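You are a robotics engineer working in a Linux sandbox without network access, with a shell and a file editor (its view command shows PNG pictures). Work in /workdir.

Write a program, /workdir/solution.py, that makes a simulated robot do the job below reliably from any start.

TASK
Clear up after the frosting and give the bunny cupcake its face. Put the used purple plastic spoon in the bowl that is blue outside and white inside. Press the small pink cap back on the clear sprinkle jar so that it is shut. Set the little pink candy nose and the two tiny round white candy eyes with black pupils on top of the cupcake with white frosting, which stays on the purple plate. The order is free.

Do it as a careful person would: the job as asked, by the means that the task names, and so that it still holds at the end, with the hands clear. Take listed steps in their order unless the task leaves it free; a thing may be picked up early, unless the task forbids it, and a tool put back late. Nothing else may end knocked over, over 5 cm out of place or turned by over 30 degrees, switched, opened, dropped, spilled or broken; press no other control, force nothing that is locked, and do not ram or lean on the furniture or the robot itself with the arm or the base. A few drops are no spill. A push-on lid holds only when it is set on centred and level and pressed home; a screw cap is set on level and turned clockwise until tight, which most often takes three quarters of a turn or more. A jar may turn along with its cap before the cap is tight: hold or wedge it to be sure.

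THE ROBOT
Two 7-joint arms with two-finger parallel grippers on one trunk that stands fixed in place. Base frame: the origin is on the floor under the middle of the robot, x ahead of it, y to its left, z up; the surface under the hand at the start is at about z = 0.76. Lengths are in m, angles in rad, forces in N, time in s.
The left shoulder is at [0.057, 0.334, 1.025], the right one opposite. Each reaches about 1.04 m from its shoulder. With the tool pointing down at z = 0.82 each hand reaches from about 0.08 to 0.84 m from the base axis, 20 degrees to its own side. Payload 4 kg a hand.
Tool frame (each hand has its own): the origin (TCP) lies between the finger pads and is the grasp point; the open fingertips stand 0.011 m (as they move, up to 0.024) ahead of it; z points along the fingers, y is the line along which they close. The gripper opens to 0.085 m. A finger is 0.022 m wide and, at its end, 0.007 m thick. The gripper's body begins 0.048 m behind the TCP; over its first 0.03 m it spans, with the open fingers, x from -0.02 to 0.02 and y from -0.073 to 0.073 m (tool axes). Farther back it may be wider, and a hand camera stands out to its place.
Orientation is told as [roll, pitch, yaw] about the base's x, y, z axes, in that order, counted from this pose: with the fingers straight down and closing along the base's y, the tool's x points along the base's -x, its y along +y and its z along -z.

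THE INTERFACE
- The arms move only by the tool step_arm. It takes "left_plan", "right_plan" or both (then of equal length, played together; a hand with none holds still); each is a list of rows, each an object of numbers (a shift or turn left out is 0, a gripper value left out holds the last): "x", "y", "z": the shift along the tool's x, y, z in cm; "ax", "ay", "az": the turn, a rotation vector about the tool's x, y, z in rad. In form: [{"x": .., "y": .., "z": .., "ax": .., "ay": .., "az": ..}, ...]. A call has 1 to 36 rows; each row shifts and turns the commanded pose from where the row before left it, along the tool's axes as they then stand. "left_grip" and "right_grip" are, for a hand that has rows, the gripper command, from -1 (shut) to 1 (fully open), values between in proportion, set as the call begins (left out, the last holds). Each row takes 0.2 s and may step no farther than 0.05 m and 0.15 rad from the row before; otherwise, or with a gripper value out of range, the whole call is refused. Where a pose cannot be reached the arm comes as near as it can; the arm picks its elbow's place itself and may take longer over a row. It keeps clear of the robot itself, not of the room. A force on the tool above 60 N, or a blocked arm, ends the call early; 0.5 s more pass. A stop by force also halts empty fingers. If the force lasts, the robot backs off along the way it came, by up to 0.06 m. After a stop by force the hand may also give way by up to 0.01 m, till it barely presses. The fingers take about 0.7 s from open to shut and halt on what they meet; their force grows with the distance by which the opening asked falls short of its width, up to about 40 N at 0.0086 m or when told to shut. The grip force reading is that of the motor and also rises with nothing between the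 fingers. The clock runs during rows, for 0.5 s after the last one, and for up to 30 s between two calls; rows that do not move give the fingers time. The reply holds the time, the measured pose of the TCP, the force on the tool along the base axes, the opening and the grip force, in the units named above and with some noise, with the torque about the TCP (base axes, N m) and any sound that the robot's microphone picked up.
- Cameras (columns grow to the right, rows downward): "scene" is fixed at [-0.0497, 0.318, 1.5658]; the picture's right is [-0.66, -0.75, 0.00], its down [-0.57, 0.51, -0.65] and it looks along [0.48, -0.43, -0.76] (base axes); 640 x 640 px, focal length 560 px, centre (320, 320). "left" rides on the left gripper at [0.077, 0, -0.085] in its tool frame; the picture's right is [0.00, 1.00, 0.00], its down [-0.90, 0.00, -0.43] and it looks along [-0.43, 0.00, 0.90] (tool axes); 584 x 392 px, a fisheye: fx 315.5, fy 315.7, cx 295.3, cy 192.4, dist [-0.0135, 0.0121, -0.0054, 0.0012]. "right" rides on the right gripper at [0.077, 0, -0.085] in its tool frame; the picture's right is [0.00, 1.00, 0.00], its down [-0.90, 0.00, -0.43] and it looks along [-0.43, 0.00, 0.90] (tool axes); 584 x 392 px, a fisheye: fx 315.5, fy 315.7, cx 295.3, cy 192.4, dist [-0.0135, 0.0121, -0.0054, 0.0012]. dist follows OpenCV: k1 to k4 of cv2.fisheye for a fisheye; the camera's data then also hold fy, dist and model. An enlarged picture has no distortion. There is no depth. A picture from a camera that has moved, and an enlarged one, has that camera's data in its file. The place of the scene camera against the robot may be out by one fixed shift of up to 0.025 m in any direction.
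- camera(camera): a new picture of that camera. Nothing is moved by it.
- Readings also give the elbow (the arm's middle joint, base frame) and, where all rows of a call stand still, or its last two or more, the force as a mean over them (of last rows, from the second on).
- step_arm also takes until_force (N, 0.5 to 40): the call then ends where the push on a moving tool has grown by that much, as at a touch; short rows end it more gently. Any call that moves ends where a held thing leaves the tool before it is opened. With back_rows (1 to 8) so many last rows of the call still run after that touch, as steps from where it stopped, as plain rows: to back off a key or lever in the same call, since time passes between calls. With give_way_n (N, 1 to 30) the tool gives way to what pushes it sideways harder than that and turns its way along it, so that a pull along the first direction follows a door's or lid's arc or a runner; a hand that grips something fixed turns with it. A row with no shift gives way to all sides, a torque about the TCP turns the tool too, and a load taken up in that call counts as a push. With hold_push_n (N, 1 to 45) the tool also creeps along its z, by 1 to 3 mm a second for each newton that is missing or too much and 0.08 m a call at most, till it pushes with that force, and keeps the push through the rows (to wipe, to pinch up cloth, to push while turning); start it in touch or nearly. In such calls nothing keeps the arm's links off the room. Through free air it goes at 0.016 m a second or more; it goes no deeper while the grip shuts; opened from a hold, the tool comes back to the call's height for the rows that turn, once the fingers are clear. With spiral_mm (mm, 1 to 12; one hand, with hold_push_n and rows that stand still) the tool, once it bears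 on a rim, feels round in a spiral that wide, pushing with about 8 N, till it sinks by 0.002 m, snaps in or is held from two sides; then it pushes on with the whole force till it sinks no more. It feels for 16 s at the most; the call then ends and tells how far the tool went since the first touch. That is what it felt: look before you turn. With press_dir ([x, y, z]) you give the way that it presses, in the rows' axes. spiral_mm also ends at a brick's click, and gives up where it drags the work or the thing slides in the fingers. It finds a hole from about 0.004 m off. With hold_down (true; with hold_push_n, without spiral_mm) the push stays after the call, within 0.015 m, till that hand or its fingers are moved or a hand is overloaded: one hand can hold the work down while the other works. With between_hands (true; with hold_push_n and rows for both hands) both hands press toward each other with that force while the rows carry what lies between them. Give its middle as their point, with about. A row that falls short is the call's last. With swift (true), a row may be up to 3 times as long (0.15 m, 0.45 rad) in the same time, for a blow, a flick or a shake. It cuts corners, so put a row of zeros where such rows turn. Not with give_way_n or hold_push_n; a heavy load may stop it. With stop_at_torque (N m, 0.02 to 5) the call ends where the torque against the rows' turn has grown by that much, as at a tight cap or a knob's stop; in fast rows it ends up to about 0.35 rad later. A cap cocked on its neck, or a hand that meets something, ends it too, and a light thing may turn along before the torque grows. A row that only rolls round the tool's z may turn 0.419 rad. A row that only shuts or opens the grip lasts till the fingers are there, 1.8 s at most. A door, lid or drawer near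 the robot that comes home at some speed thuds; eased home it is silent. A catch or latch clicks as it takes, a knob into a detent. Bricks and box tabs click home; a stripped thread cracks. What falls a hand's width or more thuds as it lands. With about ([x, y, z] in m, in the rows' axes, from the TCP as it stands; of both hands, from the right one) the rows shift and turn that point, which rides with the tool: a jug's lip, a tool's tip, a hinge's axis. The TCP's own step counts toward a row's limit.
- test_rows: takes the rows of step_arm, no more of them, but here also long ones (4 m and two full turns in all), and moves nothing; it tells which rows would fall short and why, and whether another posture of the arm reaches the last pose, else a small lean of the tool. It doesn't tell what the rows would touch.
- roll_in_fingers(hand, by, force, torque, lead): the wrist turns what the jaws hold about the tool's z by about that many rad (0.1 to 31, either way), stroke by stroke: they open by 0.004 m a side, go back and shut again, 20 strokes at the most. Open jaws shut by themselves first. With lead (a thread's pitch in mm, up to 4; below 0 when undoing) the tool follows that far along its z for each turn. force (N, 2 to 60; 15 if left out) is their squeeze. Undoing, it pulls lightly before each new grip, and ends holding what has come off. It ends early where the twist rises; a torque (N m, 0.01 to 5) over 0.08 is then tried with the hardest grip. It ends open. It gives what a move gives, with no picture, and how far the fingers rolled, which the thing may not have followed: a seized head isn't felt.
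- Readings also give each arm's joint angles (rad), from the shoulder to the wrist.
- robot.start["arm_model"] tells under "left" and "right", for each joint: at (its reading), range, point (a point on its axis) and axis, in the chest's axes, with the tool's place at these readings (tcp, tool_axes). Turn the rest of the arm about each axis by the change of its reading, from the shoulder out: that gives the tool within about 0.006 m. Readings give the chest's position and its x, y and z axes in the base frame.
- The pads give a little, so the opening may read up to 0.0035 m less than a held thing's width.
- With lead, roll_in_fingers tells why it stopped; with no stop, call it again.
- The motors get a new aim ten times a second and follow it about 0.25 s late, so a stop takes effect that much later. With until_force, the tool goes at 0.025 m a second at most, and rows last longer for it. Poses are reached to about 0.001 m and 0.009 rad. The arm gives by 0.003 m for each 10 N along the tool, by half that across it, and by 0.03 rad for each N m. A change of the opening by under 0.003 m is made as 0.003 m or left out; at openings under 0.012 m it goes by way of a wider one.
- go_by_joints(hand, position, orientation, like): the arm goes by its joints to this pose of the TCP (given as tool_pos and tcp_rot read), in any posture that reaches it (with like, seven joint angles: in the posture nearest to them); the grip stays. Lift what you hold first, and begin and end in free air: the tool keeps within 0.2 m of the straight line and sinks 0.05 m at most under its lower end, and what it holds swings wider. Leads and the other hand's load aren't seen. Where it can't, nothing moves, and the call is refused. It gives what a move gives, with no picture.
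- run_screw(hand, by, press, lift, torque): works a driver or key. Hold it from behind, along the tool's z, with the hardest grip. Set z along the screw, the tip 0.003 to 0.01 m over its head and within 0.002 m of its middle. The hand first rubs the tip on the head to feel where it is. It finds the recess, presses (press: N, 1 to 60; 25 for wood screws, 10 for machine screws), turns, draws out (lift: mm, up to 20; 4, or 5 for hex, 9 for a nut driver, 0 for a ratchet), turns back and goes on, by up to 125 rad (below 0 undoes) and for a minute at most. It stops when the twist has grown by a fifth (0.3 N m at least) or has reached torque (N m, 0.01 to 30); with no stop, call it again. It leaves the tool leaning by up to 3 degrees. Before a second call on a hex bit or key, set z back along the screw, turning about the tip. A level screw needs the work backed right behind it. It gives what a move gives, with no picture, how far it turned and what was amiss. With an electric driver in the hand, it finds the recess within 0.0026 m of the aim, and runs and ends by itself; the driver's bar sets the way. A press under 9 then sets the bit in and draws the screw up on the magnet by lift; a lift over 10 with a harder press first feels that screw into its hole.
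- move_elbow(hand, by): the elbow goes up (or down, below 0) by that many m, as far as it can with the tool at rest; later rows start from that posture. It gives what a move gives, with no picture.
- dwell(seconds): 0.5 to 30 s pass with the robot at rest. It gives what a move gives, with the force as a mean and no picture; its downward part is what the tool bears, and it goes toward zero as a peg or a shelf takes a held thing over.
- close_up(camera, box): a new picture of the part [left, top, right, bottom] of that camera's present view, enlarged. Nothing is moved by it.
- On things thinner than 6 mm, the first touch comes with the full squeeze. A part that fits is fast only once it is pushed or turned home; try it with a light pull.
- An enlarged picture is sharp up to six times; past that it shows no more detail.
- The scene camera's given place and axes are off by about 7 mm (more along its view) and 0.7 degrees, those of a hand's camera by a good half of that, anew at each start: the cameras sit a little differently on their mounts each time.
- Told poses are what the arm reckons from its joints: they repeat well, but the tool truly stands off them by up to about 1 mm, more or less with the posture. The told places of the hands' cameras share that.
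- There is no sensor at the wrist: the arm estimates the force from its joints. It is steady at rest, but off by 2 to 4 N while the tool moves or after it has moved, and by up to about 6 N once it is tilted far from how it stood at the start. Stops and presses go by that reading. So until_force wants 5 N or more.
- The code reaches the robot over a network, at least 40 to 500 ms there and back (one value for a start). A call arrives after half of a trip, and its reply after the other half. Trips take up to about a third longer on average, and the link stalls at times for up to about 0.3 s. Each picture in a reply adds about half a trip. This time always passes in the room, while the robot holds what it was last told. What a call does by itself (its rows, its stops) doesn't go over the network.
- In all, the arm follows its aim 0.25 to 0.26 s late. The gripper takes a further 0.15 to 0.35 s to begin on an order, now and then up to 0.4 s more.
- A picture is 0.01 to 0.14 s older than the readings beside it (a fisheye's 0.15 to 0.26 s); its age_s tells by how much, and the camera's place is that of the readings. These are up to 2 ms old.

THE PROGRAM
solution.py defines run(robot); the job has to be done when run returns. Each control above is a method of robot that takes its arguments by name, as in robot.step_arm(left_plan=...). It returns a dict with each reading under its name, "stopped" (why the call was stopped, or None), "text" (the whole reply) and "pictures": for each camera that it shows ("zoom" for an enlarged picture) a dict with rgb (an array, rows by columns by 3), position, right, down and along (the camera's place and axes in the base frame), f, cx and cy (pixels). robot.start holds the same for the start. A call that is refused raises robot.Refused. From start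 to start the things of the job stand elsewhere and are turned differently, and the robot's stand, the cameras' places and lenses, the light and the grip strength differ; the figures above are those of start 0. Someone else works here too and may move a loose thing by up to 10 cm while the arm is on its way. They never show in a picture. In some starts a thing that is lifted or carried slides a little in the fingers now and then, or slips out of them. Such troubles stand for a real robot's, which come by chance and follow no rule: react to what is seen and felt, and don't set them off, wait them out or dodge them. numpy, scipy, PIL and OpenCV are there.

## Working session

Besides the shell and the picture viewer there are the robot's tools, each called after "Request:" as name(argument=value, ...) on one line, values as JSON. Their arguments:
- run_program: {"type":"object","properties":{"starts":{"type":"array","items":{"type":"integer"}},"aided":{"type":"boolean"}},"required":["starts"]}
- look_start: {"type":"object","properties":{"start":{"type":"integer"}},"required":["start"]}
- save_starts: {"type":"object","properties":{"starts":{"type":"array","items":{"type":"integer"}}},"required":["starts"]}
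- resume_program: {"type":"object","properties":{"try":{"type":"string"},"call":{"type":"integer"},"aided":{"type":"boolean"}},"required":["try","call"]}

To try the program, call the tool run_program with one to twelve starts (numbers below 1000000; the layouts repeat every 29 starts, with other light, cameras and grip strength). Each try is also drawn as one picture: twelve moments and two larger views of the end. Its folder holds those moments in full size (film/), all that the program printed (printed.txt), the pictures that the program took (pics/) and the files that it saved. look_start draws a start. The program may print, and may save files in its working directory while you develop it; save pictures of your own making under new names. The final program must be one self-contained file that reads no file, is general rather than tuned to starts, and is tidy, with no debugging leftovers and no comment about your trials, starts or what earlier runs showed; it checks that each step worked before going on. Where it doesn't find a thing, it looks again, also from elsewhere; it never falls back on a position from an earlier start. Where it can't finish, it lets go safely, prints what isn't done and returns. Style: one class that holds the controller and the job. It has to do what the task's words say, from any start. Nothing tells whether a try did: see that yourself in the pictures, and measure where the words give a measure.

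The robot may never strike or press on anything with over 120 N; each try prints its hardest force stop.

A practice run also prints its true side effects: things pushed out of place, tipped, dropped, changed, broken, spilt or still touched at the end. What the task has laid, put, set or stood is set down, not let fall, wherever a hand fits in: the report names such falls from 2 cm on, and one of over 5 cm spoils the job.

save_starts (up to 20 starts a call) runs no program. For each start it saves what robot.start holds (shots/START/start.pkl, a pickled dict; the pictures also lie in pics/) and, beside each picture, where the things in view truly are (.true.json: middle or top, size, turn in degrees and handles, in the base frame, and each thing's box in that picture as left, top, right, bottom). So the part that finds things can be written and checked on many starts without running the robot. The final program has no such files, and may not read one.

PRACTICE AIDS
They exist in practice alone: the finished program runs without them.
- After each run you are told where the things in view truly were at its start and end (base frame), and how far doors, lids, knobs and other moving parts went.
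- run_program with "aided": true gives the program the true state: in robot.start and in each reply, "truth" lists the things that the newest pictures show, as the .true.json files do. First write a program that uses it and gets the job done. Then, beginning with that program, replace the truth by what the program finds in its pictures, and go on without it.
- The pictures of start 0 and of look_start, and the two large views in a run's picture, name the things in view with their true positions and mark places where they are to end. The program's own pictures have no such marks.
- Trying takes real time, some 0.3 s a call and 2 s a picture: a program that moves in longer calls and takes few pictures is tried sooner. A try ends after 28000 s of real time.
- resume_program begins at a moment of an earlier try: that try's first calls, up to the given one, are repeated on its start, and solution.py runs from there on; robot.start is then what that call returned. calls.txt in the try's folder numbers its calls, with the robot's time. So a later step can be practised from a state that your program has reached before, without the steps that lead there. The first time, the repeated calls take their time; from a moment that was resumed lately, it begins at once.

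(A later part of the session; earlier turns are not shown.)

```bash
cd /workdir; cat src/50_job.py
```

```text
    # ---------------------------------------------------------------- taking and letting go

    def load_place(self):
        place, turn = self.pose(self.load["hand"])
        return place + turn @ self.load["at"]

    def lose(self):
        """Notes that the load has left the hand, and over which place."""
        if self.load:
            self.known[self.load["kind"]].insert(0, self.load_place())
        self.load = None

    def forget(self, kind, *places):
        self.known[kind] = self.besides(self.known[kind], places)

    @staticmethod
    def on_plate(kind, place):
        return place[2] - SIZE[kind][1] / 2 > TABLE + 0.002

    def bears(self, hand):
        return self.state[hand + "_grasp_force"] > 4

    def squeeze(self, hand, width):
        """Shuts the fingers on a firm thing; further if the hold is weak, or the thing stands on its edge."""
        for less in (0, 0.004, 0.008):
            self.grip(hand, max(width - less, 0.002))
            if self.state[hand + "_grasp_force"] > 12:
                break

    def pinch(self, hand, width):
        """Shuts the fingers till they just bear on an eye. They stop a little differently each time."""
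        for left in (2, 1, 0):
            self.grip(hand, width)
            if self.state[hand + "_grasp_force"] > 0.35 or not left:
                break
            self.grip(hand, 0.015)

    def grasp(self, hand, kind, pose, asked):
        """Comes down till the fingertips touch beside a thing, and shuts them.

        A plate tips under a push too light to be felt, so over one they go just as low as its face."""
        opening = GRIPS[kind][0]
        over = self.short_of(pose, self.body(opening))
        if over > 0.004:
            raise RuntimeError("a plate's rim keeps the fingers from the %s" % kind)
        self.move(hand, pose + (SIZE[kind][1] + 0.006) * RAISED, pace=0.015, width=opening)
        self.lower(hand, pose + 0.007 * RAISED)
        self.settle(hand, pose + 0.007 * RAISED)
        touched = self.touch(hand, min(self.where(hand)[2] - pose[2] - over + 0.001, 0.02))
        if not (touched or over > -0.004) or self.where(hand)[2] > pose[2] + 0.003:
            raise RuntimeError("the fingers did not come down beside the %s" % kind)
        if kind not in FACE:
            self.shift(hand, (self.reach(asked + 0.004) - self.reach(opening) + 0.001) * UP, 0.005)
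        (self.pinch if kind == "eye" else self.squeeze)(hand, asked)

    def take_up(self, hand, kind, place):
        """Notes where the thing just gripped lies in the tool frame."""
        (radius, height), (tcp, turn) = SIZE[kind], self.pose(hand)
        outline = radius * self.spokes(np.linspace(0, 2 * PI, 24))
        if kind == "spoon":
            outline = self.spoon_points(0, self.heading)
        self.load = {"hand": hand, "kind": kind, "home": self.where(hand), "at": (place - tcp) @ turn,
                     "shape": (place - tcp + outline - height / 2 * UP) @ turn}
        self.forget(kind, place)

    def pick(self, hand, kind, place, stances):
        """Takes a thing up in the best of these stances, and sees that it came along."""
        opening, asked, look = GRIPS[kind]
        on_plate = self.on_plate(kind, place)
        floor = place[2] - SIZE[kind][1] / 2 if on_plate else TABLE

        def pose_at(place, yaw, lean):
            return self.holding(np.append(place[:2], floor), yaw, lean, self.tips(hand, kind, lean))

        poses, body = [pose_at(place, *stance) for stance in stances], self.body(opening)
        poses = [pose for pose in poses if self.short_of(pose, body) < 0.002] or poses
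        poses = [pose for pose in poses if not abs(np.sin(pose[3] - self.shunned)) < 0.4] or poses
        own = 0.05 if on_plate else min(SIZE[kind][0], 0.03) + 0.006
        pose = self.best_pose(hand, poses, opening, (place, own))
        self.hover(hand, self.in_reach(hand, pose + look * RAISED), 0.06 if kind == "spoon" else opening)
        screened = on_plate or not self.besides([place], self.missed, 0.004)
        seen = place if screened else self.measure(hand, kind, place)
        if seen is None or self.apart(seen, place) > 0.01:
            self.missed.append(place)
            raise RuntimeError("the %s has been moved, or is hidden from this side" % kind)
        self.shunned = pose[3]
        for tighter in (0, 0.0001, 0.0002, 0.0003):
            place = seen
            self.grasp(hand, kind, pose_at(place, *pose[3:]), asked - tighter)
            self.take_up(hand, kind, place)
            self.rise(hand, look if kind in FACE else 0.014, pace=0.005)
            if kind not in FACE or self.bears(hand) or (seen := self.measure(hand, kind, place)) is None:
                self.check_load()
                self.shunned = np.nan
                return
            self.lose()
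        raise RuntimeError("the %s stays on the table" % kind)

    def check_load(self, view=None):
        """Feels that the load is still between the fingers, and sees where a cap sits in them."""
        hand, kind = self.load["hand"], self.load["kind"]
        if kind != "eye" and not self.bears(hand) and self.width(hand) < GRIPS[kind][1] + 0.002:
            self.lose()
            raise RuntimeError("the %s is not between the fingers" % kind)
        if kind == "cap":
            (place, turn), guess = self.pose(hand), self.load_place()
            seen = self.measure_cap(view or self.zoom(hand, guess, 0.05), guess)
            if seen is None:
                raise RuntimeError("the cap does not sit right in the fingers")
            self.load["at"] = (seen - place) @ turn

    def let_go(self, hand, opening, by):
        self.load = None
        self.grip(hand, opening)
        self.rise(hand, by, pace=0.01)

    def put_back(self, home):
        """Sets the load down where the hand has this pose."""
        hand, kind = self.load["hand"], self.load["kind"]
        if self.apart(self.where(hand), home) > 0.005:
            self.travel(hand, home + 0.02 * RAISED)
        if not self.move(hand, home + 0.006 * RAISED, pace=0.005, until_force=9):
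            self.touch(hand, 0.007)
        self.lose()
        self.let_go(hand, GRIPS[kind][0], 0.02)

    def slide(self, hand, spot, way):
        """Presses the shut fingertips on something that lies flat, and draws it along the table."""
        poses = [self.holding(spot + 0.02 * UP, *stance, [0, self.middle[hand], self.reach(0)])
                 for stance in self.stances(hand, spot, [0])]
        self.hover(hand, self.best_pose(hand, poses, 0, (spot, 0.025)), 0)
        self.touch(hand, 0.028)
        self.shift(hand, way, 0.003, hold_push_n=6, until_force=14)
        self.rise(hand, 0.075, pace=0.01)

    def move_dish(self, dish, offset):
        """Slides a dish, by a bare spot of its floor, till it stands this far from where it first stood."""
        hand, middle = self.find(dish)
        points = self.grid(self.around(middle, 0.075), 0.001, TABLE + 0.004)
        rgb = self.unroll(self.look(hand), points)[0].astype(float)
        off = np.linalg.norm((points - middle)[..., :2], axis=-1)
        usual = np.median(rgb[(off > 0.04) & (off < 0.06)], 0)
        plain = np.linalg.norm(rgb - usual, axis=-1) < 0.35 * np.linalg.norm(usual)
        bare = 0.001 * ndimage.distance_transform_edt(plain)
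        backed = (off < (0.002 if dish == "bowl" else 0.052)) & (points[..., 0] > middle[0] - 0.015)  # by the table
        merit = np.where(backed, np.minimum(bare, 0.025) - 0.1 * off, -1)
        way = (self.stood.setdefault(dish, middle) + offset - middle) * [1, 1, 0]
        self.slide(hand, points.reshape(-1, 3)[np.argmax(merit)], way)
        self.survey()
        self.read_face()

    def ease_dish(self, places, within):
        """Slides the dish whose rim is nearest to one of these places away from it. Tells whether one was that near."""
        pairs = [(max(inner - self.apart(place, middle), self.apart(place, middle) - outer), dish, place)
                 for dish, (inner, outer, _) in DISHES.items() for middle in self.known[dish][:1] for place in places]
        gap, dish, place = min(pairs, key=lambda pair: pair[0], default=(np.inf, None, None))
        if gap < within:
            self.trail = self.besides(self.trail, [place])
            middle = self.stood.get(dish, self.known[dish][0])
            self.move_dish(dish, DISHES[dish][2] * (middle - place) / self.apart(middle, place))
        return gap < within

    def part_hands(self):
        """Turns hands that face each other downward again; an empty one leaves first."""
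        holder = self.load and self.load["hand"]
        for hand in sorted(HANDS, key=lambda hand: hand == holder):
            place, turn = self.pose(hand)
            if abs(turn[2, 1]) > 0.1:
                self.swivel(hand, place if hand == holder else PARK[hand][:3], self.turn(PI))

    def recover(self):
        """Leaves both hands empty, upright and in free air."""
        for last in (False, False, True):
            try:
                self.part_hands()
                if self.load:
                    here = self.where(self.load["hand"])
                    self.put_back(here + (self.load["home"] - here) * (RAISED if last else 1))
                for hand in HANDS:
                    if self.where(hand)[2] < 0.9:
                        self.let_go(hand, self.width(hand) + 0.008, 0.905 - self.where(hand)[2])
                    if abs(self.where(hand)[4]) > 0.3:
                        self.travel(hand, self.where(hand) * UPRIGHT)
                return
            except (RuntimeError, self.robot.Refused) as trouble:
                print("While backing off:", trouble)

    def bring_over(self, hand, kind, plan, above):
        """Holds the load above the pose that plan gives for a thing's place, anew if the thing was moved meanwhile."""
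        before = None
        for _ in range(4):
            place = self.known[kind][0]
            pose = plan(place)
            self.hover(hand, pose + above * RAISED)
            if any(other is not None and self.apart(other, place) < 0.012
                   for other in (before, self.measure(hand, kind, place))):
                self.check_load()
                return pose
            before = place
            self.find(kind, hand)
        raise RuntimeError("the place of the %s could not be measured" % kind)

    # ---------------------------------------------------------------- the job

    def over_jar(self, hand, jar, leans, offset):
        """The best pose that holds a point of the tool a little over the jar's mouth."""
        poses = [self.holding(jar + 0.022 * UP, yaw, lean, offset) for yaw, lean in self.stances(hand, jar, leans)]
        return self.best_pose(hand, poses, GRIPS["cap"][0], (jar, 0.04))

    def sight_jar(self, hand):
        """Measures the jar from close over it, and in the same picture a held cap. Tells whether the jar was there."""
        view = self.zoom(hand, self.known["jar"][0], 0.06)
        jar = self.measure_jar(view, self.known["jar"][0], 0.012)
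        if jar is not None:
            self.known["jar"][0] = jar
            if self.load:
                self.check_load(view)
        return jar is not None

    def hook_cap(self, hand, yaw, lean):
        """Hooks the tilted cap over the jar's neck, draws the neck into it, levels it and lowers it.

        Returns how high its middle then is over the rim."""
        jar = self.known["jar"][0]
        sign = np.copysign(1, self.turn(yaw)[:, 0] @ (jar - self.shoulder(hand)))
        way = sign * self.turn(yaw)[:, 0]
        lip = self.load["at"] - (NECK * way + SIZE["cap"][1] / 2 * UP) @ self.turn(yaw, lean)
        start, behind, hooked, level, down = (
            self.holding(jar + (past - NECK) * way - depth * UP, yaw, lean + sign * tilt, lip)
            for past, depth, tilt in HOOK)
        self.move(hand, start, pace=0.005)
        self.settle(hand, start)
        for pose in (behind, hooked):
            self.move(hand, pose, pace=0.0012, rest=2, until_force=6)
        if not self.play({hand: self.rows(hand, [level, level, down], 0.0012)}, until_force=6):
            raise RuntimeError("the cap did not meet the jar")
        return self.load_place()[2] - jar[2]

    def set_cap(self, hand):
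        """Sets the cap on the neck. It is a close fit: where it stays on the rim, it is turned and tried again."""
        for _ in range(3):
            above = self.over_jar(hand, self.known["jar"][0], [self.load["home"][4]], self.load["at"])
            self.hover(hand, above)
            if self.sight_jar(hand):
                break
            self.find("jar", hand)
        else:
            raise RuntimeError("the jar's place could not be measured")
        for _ in range(3):
            height = self.hook_cap(hand, above[3] + next(self.twists), above[4])
            if height < -0.0005:
                self.lose()
                return self.let_go(hand, GRIPS["cap"][0], 0.027)
            self.rise(hand, 0.008, pace=0.004, rest=0)
            mouth = self.known["jar"][0] + 0.022 * UP
            self.move(hand, self.holding(mouth, self.where(hand)[3], above[4], self.load["at"]), pace=0.005)
            if height < 0.003 or not self.sight_jar(hand):  # a cap that came partly down is askew in the fingers
                break
        raise RuntimeError("the cap did not go over the jar's neck")

    def press_cap(self, hand, lean):
        """Presses straight down on the cap with the fingertips, ever harder, till it is heard to snap home."""
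        if not self.sight_jar(hand):
            self.find("jar", hand)
        jar = self.known["jar"][0]
        corner = np.array([-0.011 * np.sign(lean) * (abs(lean) > 0.03), self.middle[hand], self.reach(0.02)])
        if self.where(hand)[2] > jar[2] + 0.06:
            self.hover(hand, self.over_jar(hand, jar, [lean], corner), 0.02)
        self.move(hand, self.holding(jar + 0.014 * UP, self.where(hand)[3], lean, corner), pace=0.01, width=0.02)
        free = np.array(self.state[hand + "_force"])
        if not self.touch(hand, 0.024, force=6):
            raise RuntimeError("the cap is not on the jar")
        spot = self.pose(hand)[0]
        for _ in range(20):
            push, drift = self.state[hand + "_force"] - free, self.pose(hand)[0] - spot
            if self.snapped or push[2] > 46 or np.hypot(*drift[:2]) > 0.004:
                break
            way = np.clip(push / 6700 - 0.7 * drift, -0.001, 0.001)
            self.shift(hand, np.append(way[:2], -min(10, 51 - push[2]) / 3300), 0.0012, rest=1)
        self.rise(hand, 0.03, pace=0.01, width=0.026)

    def free_place(self):
        """The middle of the widest bare part of the table that both hands reach."""
        points = self.grid(AREA, 0.002, TABLE)
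        room = ndimage.distance_transform_edt(self.relief([0.002])[0] < TABLE + 0.002)
        room *= (np.abs(points[..., 0] - 0.47) < 0.11) & (np.abs(points[..., 1]) < 0.22)
        return points.reshape(-1, 3)[np.argmax(room)]

    def turn_cap_over(self, giver):
        """Passes a cap that lay open side up to the other hand, which takes it by its top and sets it down."""
        taker, at, spot = OTHER[giver], np.array([0, 0, 0.0165]), self.free_place()
        ready = {hand: np.array([0.42, 0.06 * SIDE[hand], 1.02, PI, 0]) for hand in HANDS}
        facing = {hand: Rotation.from_euler("xy", -SIDE[hand] * PI / np.array([2, 4])).as_matrix() for hand in HANDS}
        self.travel(giver, ready[giver] + [0, 0, 0, 0, self.where(giver)[4]])
        self.swivel(giver, ready[giver][:3], facing[giver] @ self.pose(giver)[1])
        self.swivel(taker, ready[taker][:3], facing[taker] @ self.turn(PI), 0.075)
        place, turn = self.pose(taker)
        self.shift(taker, self.load_place() - turn @ at - place, 0.005, rest=3)
        self.squeeze(taker, GRIPS["cap"][1])
        if not self.bears(taker):
            raise RuntimeError("the other hand did not get hold of the cap")
        self.load.update(hand=taker, at=at, home=self.holding(spot + 0.005 * UP, PI, 0, at))
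        self.grip(giver, 0.075)
        self.part_hands()
        self.put_back(self.load["home"])

    def shut_jar(self):
        hand, jar = self.find("jar", partner="cap")
        lean = self.over_jar(hand, jar, (0, 0.07, 0.13, 0.2, 0.28), np.array([0, 0, 0.017]))[4]
        self.snapped = False
        if self.amount(self.zoom(hand, jar, 0.05), "pink", jar + 0.004 * UP, 0.02) < 0.7:
            cap = self.find("cap", hand)[1]
            if self.ease_dish([cap], 0.012):
                cap = self.find("cap", hand)[1]
            if self.overturned:
                self.pick(hand, "cap", cap, self.stances(hand, cap))
                self.turn_cap_over(hand)
                cap = self.find("cap", hand)[1]
            self.pick(hand, "cap", cap, self.stances(hand, cap, [lean]))
            self.set_cap(hand)
        self.press_cap(hand, lean)
        if not self.snapped:
            raise RuntimeError("the cap did not snap home")
        self.finished.add("cap")

    def on_frosting(self, view, part, cake):
        top = np.append(cake[:2], TABLE + SIZE["cupcake"][1] + 0.001)
        return [place for place in self.candies(view, part, top, 0.036)
                if self.apart(place, top) < 0.031 and self.amount(view, "plate", place, 0.01) < 0.22]

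    def read_face(self, hand=None):
        """Looks from above which candies lie on the cupcake, in two pictures that differ in exposure."""
        hand, cake = self.find("cupcake", hand)
        views = self.zoom(hand, cake, 0.05), self.look(hand)
        self.face = {part: max((self.on_frosting(view, part, cake) for view in views), key=len) for part in FACE}
        self.face["eye"] += self.besides([cake + way for way in self.blanks], self.face["eye"], 0.008)
        self.finished -= set(FACE)
        self.finished |= {part for part in FACE if len(self.face[part]) >= len(FACE[part])}

    def search_plate(self, hand, kind):
        """Looks from all sides for a candy that has fallen on the plate, where the cupcake may hide it."""
        cake = self.known["cupcake"][0] * [1, 1, 0] + (TABLE + 0.0055) * UP
        least, most = self.yaws(hand, cake)
        for bearing in np.linspace(least - 0.25, most + 0.25, 5):
            outward, yaw = self.turn(bearing)[:, 0], np.clip(bearing, least + 0.25, most - 0.25)
            self.travel(hand, self.holding(cake + 0.125 * outward + 0.2 * UP, yaw, 0, CAMERA), 0.085)
            view = self.zoom(hand, cake + 0.055 * outward, 0.06)
            for place in self.candies(view, kind, cake + 0.055 * outward, 0.05):
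                if not self.covered(view, place) and self.apart(place, cake) > 0.027:
                    self.known[kind].insert(0, self.grounded(view, kind, place))
                    return self.uncover(hand, self.known[kind][0])

    def uncover(self, hand, place):
        """Eases the cupcake along its plate if it leaves the fingers no room at a fallen candy. Tells if so."""
        cake, gap = self.known["cupcake"][0], self.apart(place, self.known["cupcake"][0])
        walled = self.plate_top(place + 0.016 * self.spokes(np.arange(12) * PI / 6)).max() > 0.007
        room = 0.072 if walled else 0.06
        if cramped := gap < room - 0.005:
            way = (cake - place) * [1, 1, 0] / gap
            start = cake * [1, 1, 0] - 0.058 * way + (TABLE + 0.022) * UP
            poses = [self.holding(start, np.arctan2(way[1], way[0]) + PI * half, 0, [0, 0, self.reach(0.02)])
                     for half in range(-2, 4)]
            self.hover(hand, self.best_pose(hand, poses, 0.02, (start, 0.03)), 0.02)
            self.shift(hand, (room + 0.01 - gap) * way, 0.002, until_force=5)
            self.shift(hand, -0.008 * way, 0.004)
            self.rise(hand, 0.045)
            self.known["cupcake"][0] = cake + (room - gap) * way
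            self.read_face(hand)
        return cramped

    def free_slot(self, cake, kind):
        """The free place on the frosting that suits a part best, for a face that is turned as its nose lies."""
        points = self.grid(self.around(cake, 0.021), 0.001, TABLE + SIZE["cupcake"][1] + SIZE[kind][1] / 2 + 0.0015)
        points = points[np.linalg.norm((points - cake)[..., :2], axis=-1) < 0.0215]
        nose = self.face["nose"][0] - cake if self.face["nose"] else (1, 0)
        slots = cake + Rotation.from_rotvec(np.arctan2(nose[1], nose[0]) * UP).apply(FACE[kind])
        cost = np.linalg.norm((points - slots[:, None])[..., :2], axis=-1).min(0)
        for other in sum(self.face.values(), []):
            cost += 3 * np.maximum(0.021 - np.linalg.norm((points - other)[:, :2], axis=1), 0)
        return points[np.argmin(cost)]

    def find_candy(self, kind):
        """Finds a candy. A dish's rim or the cupcake that hides it, or keeps the fingers from it, is eased aside."""
        self.trail += self.known[kind][:len(FACE[kind]) - len(self.face[kind])]
        margin = 0.02 if np.isfinite(self.shunned) else 0  # more room after a grip has failed
        try:
            hand, place = self.find(kind, partner="cupcake")
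            if not (self.uncover(hand, place) if self.on_plate(kind, place) else self.ease_dish([place], margin)):
                return hand, place
        except LookupError:
            if not self.ease_dish(self.trail, 0.1):
                raise
        return self.find(kind, partner="cupcake")

    def add_candy(self, kind):
        def plan(cake):
            slot, stances = self.free_slot(cake, kind), self.stances(hand, cake, [self.load["home"][4]])
            poses = [self.holding(slot, *stance, self.load["at"]) for stance in stances]
            return self.best_pose(hand, poses, 0.016, (cake, 0.04))

        count = len(self.face[kind])
        lost = [place for place in self.known[kind][:1] for cake in self.known["cupcake"][:1]
                if place[2] > TABLE + 0.03 and self.apart(place, cake) < 0.14]
        if lost or self.swing or not any(self.face.values()):
            hand = self.hand_for(*self.known["cupcake"][:1] or [SHOULDER])
            self.read_face(hand)
            if len(self.face[kind]) > count:
                return self.forget(kind, *lost)
            if lost:
                self.search_plate(hand, kind)
        hand, place = self.find_candy(kind)
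        self.pick(hand, kind, place, self.stances(hand, place))
        self.known[kind].append(place)
        pose = self.bring_over(hand, "cupcake", plan, 0.018)
        self.lower(hand, pose)
        if kind == "eye" and self.overturned:
            self.blanks.append(self.load_place() - self.known["cupcake"][0])
        self.lose()
        self.let_go(hand, self.width(hand) + 0.006, 0.02)
        self.read_face(hand)
        if len(self.face[kind]) <= count:
            raise RuntimeError("the %s is not seen on the cupcake" % kind)
        self.forget(kind, place, self.known[kind][0])

    def draw_spoon_out(self, hand, spoon):
        """Slides the spoon away under the fingertips if something covers it or is in the hand's way. Tells if so."""
        relief, points = self.relief([0.001])[0], self.grid(AREA, 0.002, TABLE)
        turn = Rotation.from_rotvec(self.heading * UP)
        hand_print = spoon + turn.apply(self.grid((-0.02, 0.02, -0.056, 0.056), 0.008, 0).reshape(-1, 3))
        needed = np.vstack([self.spoon_points(spoon, self.heading), hand_print])
        low = (relief < TABLE + 0.05) & (self.plate_top(points) == 0)
        if self.under(low, needed).all():
            return False
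        beside = (np.abs((points - spoon) @ turn.as_matrix()) < [0.09, 0.035, 1]).all(-1)
        free = low & (beside | (relief < TABLE + 0.005)) & (points[..., 0] > 0.29) & (np.abs(points[..., 1]) < 0.55)
        room, headroom = (0.002 * ndimage.distance_transform_edt(chart) for chart in (free, low))
        way = max(self.grid(self.around((0, 0), 0.08), 0.01, 0).reshape(-1, 3),
                  key=lambda way: np.minimum(self.under(room, needed + way), 0.025).mean() - 0.01 * np.linalg.norm(way))
        spot = max(spoon + turn.apply([[along, 0, 0] for along in (-0.02, -0.04, 0.01, -0.058, 0.05)]),
                   key=lambda spot: min(self.under(headroom, spot), 0.04))
        self.slide(hand, spot, way)
        self.known["spoon"].insert(0, spoon + way)
        return True

    def lay_spoon(self, hand):
        """Lays the spoon into the bowl head first, leaning as it will come to rest."""
        def plan(bowl):
            low = np.append(bowl[:2], TABLE + 0.046)
            poses = [self.holding(low - 0.027 * head * self.turn(yaw)[:, 0], yaw, lean, self.load["at"])
                     for yaw, lean in self.stances(hand, bowl, [tilt])]
            return self.best_pose(hand, poses, 0.03, (bowl, SIZE["bowl"][0] + 0.015))

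        spoon = self.find("spoon", hand)[1]
        if self.draw_spoon_out(hand, spoon):
            spoon = self.find("spoon", hand)[1]
        self.pick(hand, "spoon", spoon, [(self.heading + PI * half, lean)
                                         for half in range(-3, 5) for lean in (0, 0.13, -0.13, 0.28, -0.28)])
        head = -np.cos(self.where(hand)[3] - self.heading)
        tilt = np.clip(self.load["home"][4] - 0.52 * head, -0.65, 0.65)
        pose = self.bring_over(hand, "bowl", plan, 0.075)
        self.lower(hand, pose + 0.022 * RAISED)
        self.touch(hand, 0.035, pace=0.002)
        self.lose()
        self.let_go(hand, 0.03, 0.09)
        self.move(hand, self.where(hand) * UPRIGHT, rest=0)

    def spoon_in_bowl(self):
        hand, bowl = self.find("bowl", partner="spoon")
        return self.amount(self.look(hand), "violet", np.append(bowl[:2], TABLE + 0.04), 0.06) > 0.04

    def stow_spoon(self):
        if "bowl" in self.stood:
            self.move_dish("bowl", 0)
            del self.stood["bowl"]
        if not self.spoon_in_bowl():
            self.lay_spoon(self.hand_for(*self.known["bowl"][:1], *self.known["spoon"][:1]))
            if not self.spoon_in_bowl():
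                raise RuntimeError("the spoon is not seen in the bowl")
        self.finished.add("spoon")

    def attempt(self, name, step):
        try:
            for hand in HANDS:
                self.unfold(hand)
            if self.votes is None:
                self.survey()
            step()
            self.swing = 0.0
        except (RuntimeError, LookupError, ValueError, self.robot.Refused) as trouble:
            print("At the %s: %s" % (name, trouble))
            self.swing = 1.2 - min(self.swing, 1.2)
            self.recover()

    def run(self):
        steps = {"cap": (self.shut_jar, "the jar is not shut"),
                 "nose": (lambda: self.add_candy("nose"), "the nose is not on the cupcake"),
                 "eye": (lambda: self.add_candy("eye"), "an eye is not on the cupcake"),
                 "spoon": (self.stow_spoon, "the spoon is not in the bowl")}
        tries = {"cap": 6, "nose": 6, "eye": 8, "spoon": 5}
        while todo := [name for name in steps if name not in self.finished and tries[name]]:
            tries[todo[0]] -= 1
            self.attempt(todo[0], steps[todo[0]][0])
        self.attempt("end", lambda: [self.park(hand) for hand in HANDS])
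        for name, (_, undone) in steps.items():
            if name not in self.finished:
                print("Not done:", undone)
```

```bash
cd /workdir; cat src/00_head.py src/05_move.py src/90_run.py; cat dev/off.py
```

```text
"""Shuts the sprinkle jar, gives the cupcake its face and puts the spoon in the bowl."""
import itertools

import cv2
import numpy as np
from scipy import ndimage
from scipy.optimize import least_squares, minimize
from scipy.spatial.transform import Rotation

PI = np.pi
UP = np.array([0.0, 0.0, 1.0])
RAISED = np.array([0.0, 0.0, 1.0, 0.0, 0.0])
UPRIGHT = np.array([1.0, 1.0, 1.0, 1.0, 0.0])
HANDS = ("left", "right")
SIDE = {"left": 1.0, "right": -1.0}
OTHER = {"left": "right", "right": "left"}
SHOULDER = np.array([0.06, 0.33, 1.025])
ARM_SPAN = np.array([0.25, 0.727])  # shoulder to wrist, with the elbow nearly folded and nearly straight
HAND_LENGTH = 0.31  # wrist to TCP
CAMERA = np.array([0.077, 0.0, -0.085])  # in the tool frame
TABLE = 0.76
AREA = (0.16, 0.96, -0.76, 0.64)
LEVELS = np.array([4, 12, 20, 28, 36, 46, 56, 66, 78, 90, 105, 120, 140, 160, 175, 190]) / 1000

# Radius and height of the things; the cupcake's height is with its plate.
SIZE = {"cap": (0.0264, 0.010), "jar": (0.0262, 0.104), "bowl": (0.075, 0.068), "cupcake": (0.038, 0.051),
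        "nose": (0.006, 0.005), "eye": (0.0045, 0.004), "spoon": (0.0725, 0.012), "bottle": (0.038, 0.172),
        "plate": (0.098, 0.019), "mint": (0.098, 0.019)}
# For the bowl, the purple and the green plate: between which radii the rim keeps the hand off, and how far to slide it.
DISHES = {"bowl": (0.035, 0.1, 0.058), "plate": (0.07, 0.115, 0.038), "mint": (0.07, 0.115, 0.038)}
# Places along the spoon, from its handle's end to its head's, and its half width there.
SPOON = ((-0.0725, -0.066, 0.024, 0.036, 0.05, 0.064, 0.074), (0.004, 0.0095, 0.0055, 0.0135, 0.0168, 0.0135, 0.003))
# A plate's floor, wall and lip: shares of the way from its middle to its edge, and the heights there.
PLATE = ((0, 0.74, 0.86, 1), (0.003, 0.003, 0.016, 0.019))
LABEL = (0.0615, 0.084)  # heights of the edges of the label's light band
# Opening on the way down, opening asked for the hold, height of the last look before a thing is taken.
# An eye is a small dome that springs out of a firm grip, so it is only just pinched.
GRIPS = {"cap": (0.068, 0.050, 0.03), "nose": (0.022, 0.006, 0.033), "eye": (0.018, 0.0078, 0.033),
         "spoon": (0.028, 0.003, 0.07)}
NECK = 0.0245  # radius of the jar's neck and of the cap's inside
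# The way of the cap's low lip: how far past the neck's wall, how deep under the rim, and how much the cap is tilted.
HOOK = ((-0.0035, -0.003, 0.25), (-0.0035, 0.0035, 0.25), (0.0015, 0.0035, 0.25), (0.004, 0.0035, 0.02),
        (0.0035, 0.019, 0.0))
# Places of the face's parts, from the middle of the frosting.
FACE = {"nose": [(0.021, 0.0, 0.0)], "eye": [(0.005, 0.016, 0.0), (0.005, -0.016, 0.0)]}
# Poses are (x, y, z, yaw, lean): the TCP's place, its turn about the vertical, its tilt about the closing line.
PARK = {hand: np.array([0.36, 0.48 * SIDE[hand], 1.04, PI, 0]) for hand in HANDS}
POSTURE = [0.0, 0.2, -0.5, 1.4, 0.1, 1.55, 2.6]  # joint angles from which an arm reaches all over the table
SURVEY = {"left": [(0.52, 0.40, 1.03, 1.5 * PI), (0.52, 0.20, 1.00, 1.5 * PI), (0.58, 0.18, 1.03, PI),
                   (0.52, 0.22, 1.03, 0.5 * PI), (0.52, 0.00, 1.00, 0.5 * PI)],
          "right": [(0.52, -0.02, 1.00, 1.5 * PI), (0.52, -0.28, 1.03, 1.5 * PI), (0.55, -0.32, 1.03, PI),
                    (0.52, -0.20, 1.00, 0.5 * PI), (0.52, -0.48, 1.03, 0.5 * PI)]}


class CupcakeJob:
    """The controller and the job. A step that goes wrong raises an error and is tried anew."""

    def __init__(self, robot):
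        self.robot = robot
        self.state = robot.start
        self.lens = {}
        for hand in HANDS:
            view, (place, turn) = robot.start["pictures"][hand], self.pose(hand)
            self.lens[hand] = dict(view, hand=hand, turn=turn, from_tcp=(view["position"] - place) @ self.axes(view))
        self.mount = {hand: np.zeros(6) for hand in HANDS}
        self.gain = {hand: np.ones(3) for hand in HANDS}
        self.middle = {}
        self.votes = None
        self.known = {kind: [] for kind in SIZE}
        self.plates = []  # their middles, and the bearing of a corner of each
        self.trimmings = []  # points on what lies on the plate, round a candy that has fallen there
        self.face = {kind: [] for kind in FACE}
        self.blanks = []  # where eyes lie on the cupcake with their pupils down
        self.load = None
        self.twists = itertools.cycle((0.0, 0.26, 0.13, -0.13))
        self.snapped = False
        self.overturned = False
        self.heading = 0.0  # of the spoon, from its handle to its head
        self.swing = 0.0  # after a failure, things are looked at from another side
        self.shunned = np.nan  # and gripped at another yaw
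        self.awkward = []  # poses at which an arm could go no farther
        self.missed = []  # where the last look before a grip showed nothing; a thing found there again was only hidden
        self.trail = []  # where candies were last known to be
        self.stood = {}  # where the dishes that have been slid aside stood before
        self.finished = set()

    # ---------------------------------------------------------------- moving

    @staticmethod
    def turn(yaw, lean=0.0):
        return Rotation.from_euler("yz", [lean, yaw]).as_matrix() @ np.diag([-1.0, 1.0, -1.0])

    @staticmethod
    def apart(a, b):
        return float(np.hypot(a[0] - b[0], a[1] - b[1]))

    def pose(self, hand):
        turn = Rotation.from_euler("xyz", self.state[hand + "_tcp_rot"]).as_matrix() @ self.turn(0)
        return np.array(self.state[hand + "_tool_pos"], float), turn

    def width(self, hand):
        return self.state[hand + "_width"]

    def where(self, hand):
        """The hand's present pose; the yaw is counted on through the wrist's whole range."""
        place, turn = self.pose(hand)
        forearm = place - HAND_LENGTH * turn[:, 2] - self.state[hand + "_elbow"]
        about = np.arctan2(forearm[1], forearm[0]) + PI - SIDE[hand] * self.state[hand + "_joint angles"][6]
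        yaw = np.arctan2(-turn[0, 1], turn[1, 1])
        return np.array([*place, about + (yaw - about + PI) % (2 * PI) - PI, np.arctan2(turn[2, 0], -turn[2, 2])])

    @staticmethod
    def shoulder(hand):
        return SHOULDER * [1, SIDE[hand], 1]

    def yaws(self, hand, place):
        """The least and the greatest yaw that the wrist allows over a place."""
        way = place[:3] - self.shoulder(hand)
        return np.arctan2(way[1], way[0]) + np.array([0.9, 2 * PI - 0.9])

    def in_reach(self, hand, pose):
        """The pose, shifted toward the shoulder or away from it as far as is needed to reach it."""
        arm = pose[:3] - HAND_LENGTH * self.turn(*pose[3:])[:, 2] - self.shoulder(hand)
        out = np.hypot(arm[0], arm[1])
        excess = out - np.clip(out, *np.sqrt(np.maximum(ARM_SPAN ** 2 - arm[2] ** 2, 0)))
        return pose - np.append(arm[:2] / out * excess, np.zeros(3))

    def holding(self, point, yaw, lean, offset):
        """The pose at which a point given in the tool frame lies at a point of the room."""
        return np.array([*(point - self.turn(yaw, lean) @ offset), yaw, lean])

    def rows_through(self, hand, frames):
        """The rows that lead the TCP through these (place, turn)."""
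        rows = []
        for (place, turn), (goal, new) in zip([self.pose(hand), *frames], frames):
            values = (*(100 * turn.T @ (goal - place)), *Rotation.from_matrix(turn.T @ new).as_rotvec())
            rows.append(dict(zip(("x", "y", "z", "ax", "ay", "az"), map(float, values))))
        return rows

    def rows(self, hand, path, pace):
        poses = []
        for last, goal in zip([self.where(hand), *path], path):
            count = max(np.linalg.norm((goal - last)[:3]) / pace, np.abs(goal - last)[3:].sum() / 0.12, 1)
            poses += list(np.linspace(last, goal, int(np.ceil(count)) + 1)[1:])
        return self.rows_through(hand, [(pose[:3], self.turn(*pose[3:])) for pose in poses])

    def play(self, plans, rest=0, width=None, **limits):
        """Plays rows, then some still ones. Tells whether a touch that was asked for ended them."""
        count = max(map(len, plans.values())) + rest
        for first in range(0, count, 36):
            call = {hand + "_plan": (rows + [{"x": 0.0}] * count)[first:min(first + 36, count)]
                    for hand, rows in plans.items()}
            if width is not None:
                call.update({hand + "_grip": float(np.clip(width / 0.0425 - 1, -1, 1)) for hand in plans})
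            self.state = self.robot.step_arm(**call, **limits)
            self.snapped |= any(line.startswith("heard") and "snap" in line for line in self.state["text"].split("\n"))
            why = self.state["stopped"] or ""
            if "as much as was asked" in why:
                return True
            if "left the tool" in why:
                if not self.load:
                    return False
                self.lose()
            if why:
                raise RuntimeError(why)
            if "out of reach" in self.state["text"]:
                self.awkward += [self.where(hand) for hand in plans]
                raise RuntimeError("a pose is out of reach")
        return False

    def move(self, hand, pose, pace=0.04, rest=3, **options):
        return self.play({hand: self.rows(hand, [pose], pace)}, rest, **options)

    def swivel(self, hand, goal, new, width=None):
        """Goes straight to a place while the hand turns the shortest way to any attitude."""
        place, turn = self.pose(hand)
        spin = Rotation.from_matrix(new @ turn.T).as_rotvec()
        frames = [(place + part * (goal - place), Rotation.from_rotvec(part * spin).as_matrix() @ turn)
                  for part in np.linspace(0, 1, 25)[1:]]
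        self.play({hand: self.rows_through(hand, frames)}, 3, width)

    def shift(self, hand, way, pace, rest=0, **options):
        """Shifts the commanded pose without turning it."""
        count = max(int(np.ceil(np.linalg.norm(way) / pace)), 1)
        row = dict(zip("xyz", map(float, 100 * self.pose(hand)[1].T @ way / count)))
        return self.play({hand: [row] * count}, rest, **options)

    def settle(self, hand, pose):
        """Takes out what is left of the way to a pose; the arm doesn't follow the smallest steps."""
        for _ in range(2):
            miss = pose[:3] - self.pose(hand)[0]
            if np.linalg.norm(miss) > 0.0008:
                self.shift(hand, miss, 0.005, rest=3)

    def lower(self, hand, pose):
        """Comes down to a pose through what should be free air."""
        if self.move(hand, pose, pace=0.005, until_force=9):
            raise RuntimeError("the hand met something on its way down")

    def touch(self, hand, depth, force=5, pace=0.001):
        return self.shift(hand, -depth * UP, pace, until_force=force)

    def grip(self, hand, width, rest=4):
        self.play({hand: []}, rest, width)

    def rise(self, hand, by, pace=0.02, **options):
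        self.move(hand, self.in_reach(hand, self.where(hand) + by * RAISED), pace, **options)

    def travel(self, hand, goal, width=None):
        """Goes to a pose, or as far over it as is needed, clear of all that lies on the way.

        An empty hand keeps to one level. A load is carried low, rather round tall things than over them,
        and away from the table's front edge."""
        pace, slope, bends = (0.02, 0.02, (0, 0.06, -0.06, 0.12, -0.12)) if self.load else (0.03, 0, (0,))
        relief = np.maximum(self.relief([pace])[0], TABLE + 0.01)
        body = self.body(max(self.width(hand), width or 0))
        start = self.where(hand)
        steps = np.arange(int(max(self.apart(start, goal) / pace, np.abs(goal - start)[3:].sum() / 0.12)) + 2)
        across = np.cross(UP, (goal - start)[:3]) / max(self.apart(start, goal), 0.1)
        end = goal + max(self.lowest(goal, body, relief) + 0.02 - goal[2], 0) * RAISED
        routes = []
        for bend in bends:
            path = np.linspace(start, goal, len(steps))
            path[:, :3] += bend * np.sin(PI * steps / steps[-1])[:, None] * across
            need = np.array([self.lowest(pose, body, relief) + 0.02 for pose in path])
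            need[[0, -1]] = max(need[0], start[2]), end[2]
            path[:, 2] = (need - slope * np.maximum(np.abs(steps - steps[:, None]) - 1, 0)).max(1)
            cost = path[:, 2].mean() + 0.1 * abs(bend) + 2 * np.maximum(0.3 - path[:, 0], 0).max()
            routes.append((cost, [*path, end]))
        path = min(routes, key=lambda route: route[0])[1]
        self.play({hand: self.rows(hand, [self.in_reach(hand, pose) for pose in path], 1.5 * pace)}, 3, width)

    def hover(self, hand, pose, width=None):
        self.travel(hand, pose, width)
        if self.where(hand)[2] > pose[2] + 0.002:
            self.lower(hand, pose)

    def park(self, hand):
        if np.linalg.norm(self.where(hand) - PARK[hand]) > 0.05:
            self.travel(hand, PARK[hand])

    def unfold(self, hand):
        """Changes the arm's posture if its shoulder or wrist is turned over, or a joint is near its end."""
        angles = np.array(self.state[hand + "_joint angles"])
        if angles[[1, 5]].min() < 0 or np.abs(angles[[0, 2, 4]]).max() > 2.4:
            self.rise(hand, max(1.08 - self.where(hand)[2], 0), pace=0.04)
            self.state = self.robot.go_by_joints(hand=hand, position=[0.42, 0.24 * SIDE[hand], 1.12],
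                                                 orientation=[0, 0, 0], like=POSTURE)

    def hand_for(self, *places):
        """The hand that reaches these places best."""
        return min(HANDS, key=lambda hand: max(self.apart(place, self.shoulder(hand)) for place in places))

    def serves(self, hand, place):
        return SIDE[hand] * place[1] > -0.3 and 0.12 < self.apart(place, self.shoulder(hand)) < 0.85


def run(robot):
    CupcakeJob(robot).run()
import sys,pickle,glob,time,importlib.util,numpy as np,cv2
sys.path.insert(0,'/workdir/dev')
from montage import montage
def load_code():
    src=''.join(open(f).read() for f in sorted(glob.glob('/workdir/src/[0-8]*.py')))
    src=src.replace('        while score.max() > 0.5','        self.fit=[round(float(score.max()),2)]\n        while score.max() > 0.5')
    open('/workdir/tmp/job.py','w').write(src)
    spec=importlib.util.spec_from_file_location('job','/workdir/tmp/job.py'); m=importlib.util.module_from_spec(spec); spec.loader.exec_module(m); return m
M=load_code()
class Fake: 
    start=pickle.load(open('/workdir/shots/0/start.pkl','rb'))
RUNS=['005_start29','005_start3','005_start12']+['011_start%d'%i for i in (31,4,34,35,7,11,42,44)]
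def load(run):
    V=pickle.load(open('/workdir/runs/%s/views.pkl'%run,'rb'))
    j=M.CupcakeJob(Fake)
    return j,V
def truth(V,name):
    out=[]
    for v in V:
        for t in v.get('truth') or []:
            if t['name']==name and all(np.linalg.norm(np.array(t['centre'])-o['centre'])>0.004 for o in out): out.append(t)
    return out
def ready(run):
    j,V=load(run); j.mount=pickle.load(open('/workdir/tmp/cal.pkl','rb'))[run]
    S=[v for v in V if v['tag']=='survey' or (run.startswith('005') and 'dist' in v and v['hand']!='scene')]
    for v in S:
        v['clear']=j.clear_mask(v)
        if hasattr(j,'prepare'): j.prepare(v)
    j.views=S
    return j,S,V
def job_of(run):
    D=pickle.load(open('/workdir/runs/%s/views.pkl'%run,'rb')); j=M.CupcakeJob(Fake)
    j.mount=D['mount']; j.middle=D['middle']; j.known=D['known']; j.votes=D['votes']
    return j,D['views']
def near(v,name,p):
    T=[t for t in v['truth'] or [] if t['name']==name]
    return min(T,key=lambda t:np.hypot(t['centre'][0]-p[0],t['centre'][1]-p[1])) if T else None
def draw(j,v,im,pts,col=(0,255,0)):
    for p in j.pixels(v,np.asarray(pts).reshape(-1,3)): cv2.circle(im,(int(p[0]*16),int(p[1]*16)),14,col,-1,cv2.LINE_AA,4)

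def strip(v): return {k:x for k,x in v.items() if not(isinstance(x,np.ndarray) and x.ndim==2 and x.shape[0]>10)}
def dataset(name):
    """calibrated job + views; the first ten (or tagged) are the survey"""
    import os
    f='/workdir/tmp/ds_%s.pkl'%name
    j=M.CupcakeJob(Fake)
    if not os.path.exists(f):
        D=pickle.load(open('/workdir/runs/%s/views.pkl'%name,'rb'))
        if isinstance(D,dict) and 'gain' in D: j.mount,j.gain,V=D['mount'],D['gain'],D['views']; S=list(range(10))
        else:
            V=D['views'] if isinstance(D,dict) else [v for v in D if v['hand']!='scene']
            S=list(range(10)) if isinstance(D,dict) else [i for i,v in enumerate(V) if v['tag']=='survey' or (name.startswith('005') and 'dist' in v)]
            for v in V: v['position']=v['tool'][0]+j.axes(v)@j.lens[v['hand']]['from_tcp']
            j.calibrate([j.prepare(V[i]) for i in S])
        pickle.dump((j.mount,j.gain,[strip(v) for v in V],S),open(f,'wb'))
    j.mount,j.gain,V,S=pickle.load(open(f,'rb'))
    return j,[V[i] for i in S],V
ALL=RUNS+['013_start%d'%s for s in (1,29,4,13)]

def rebuilt(run,last):
    """the job's state (votes, known) as it was at a view"""
    D=pickle.load(open('/workdir/runs/%s/views.pkl'%run,'rb')); j=M.CupcakeJob(Fake); j.mount,j.gain,j.middle=D['mount'],D['gain'],D['middle']
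    V=D['views']; j.votes=np.zeros_like(D['votes'])
    S=[i for i,v in enumerate(V[:last+1]) if v['tag'].endswith('survey') and 'dist' in v][-10:]
    P=[j.prepare(dict(V[i])) for i in S]
    for v in P: j.carve(v)
    j.known={k:j.spot(k,P) if k in ('bowl','jar','cupcake','bottle','plate','mint') else [] for k in M.SIZE}; j.plates=[(m,j.plate_corner(P,k,m)) for k in ('plate','mint') for m in j.known[k][:1]]
    for i in range(S[-1],last+1):
        if V[i]['tag'].endswith('peer'): j.carve(j.prepare(dict(V[i])))
    return j,V
def chart(j,rel,c,half=80,k=4):
    im=cv2.applyColorMap(np.clip((rel-M.TABLE)*2500,0,255).astype(np.uint8),cv2.COLORMAP_JET)
    m=np.round((c[:2]-M.AREA[::2])/0.002).astype(int); im=np.pad(im,((half,half),(half,half),(0,0)))[m[0]:m[0]+2*half,m[1]:m[1]+2*half].copy()
    im=cv2.resize(im,None,fx=k,fy=k,interpolation=0); cv2.circle(im,(half*k,half*k),2*k,(255,255,255),-1); return im
```

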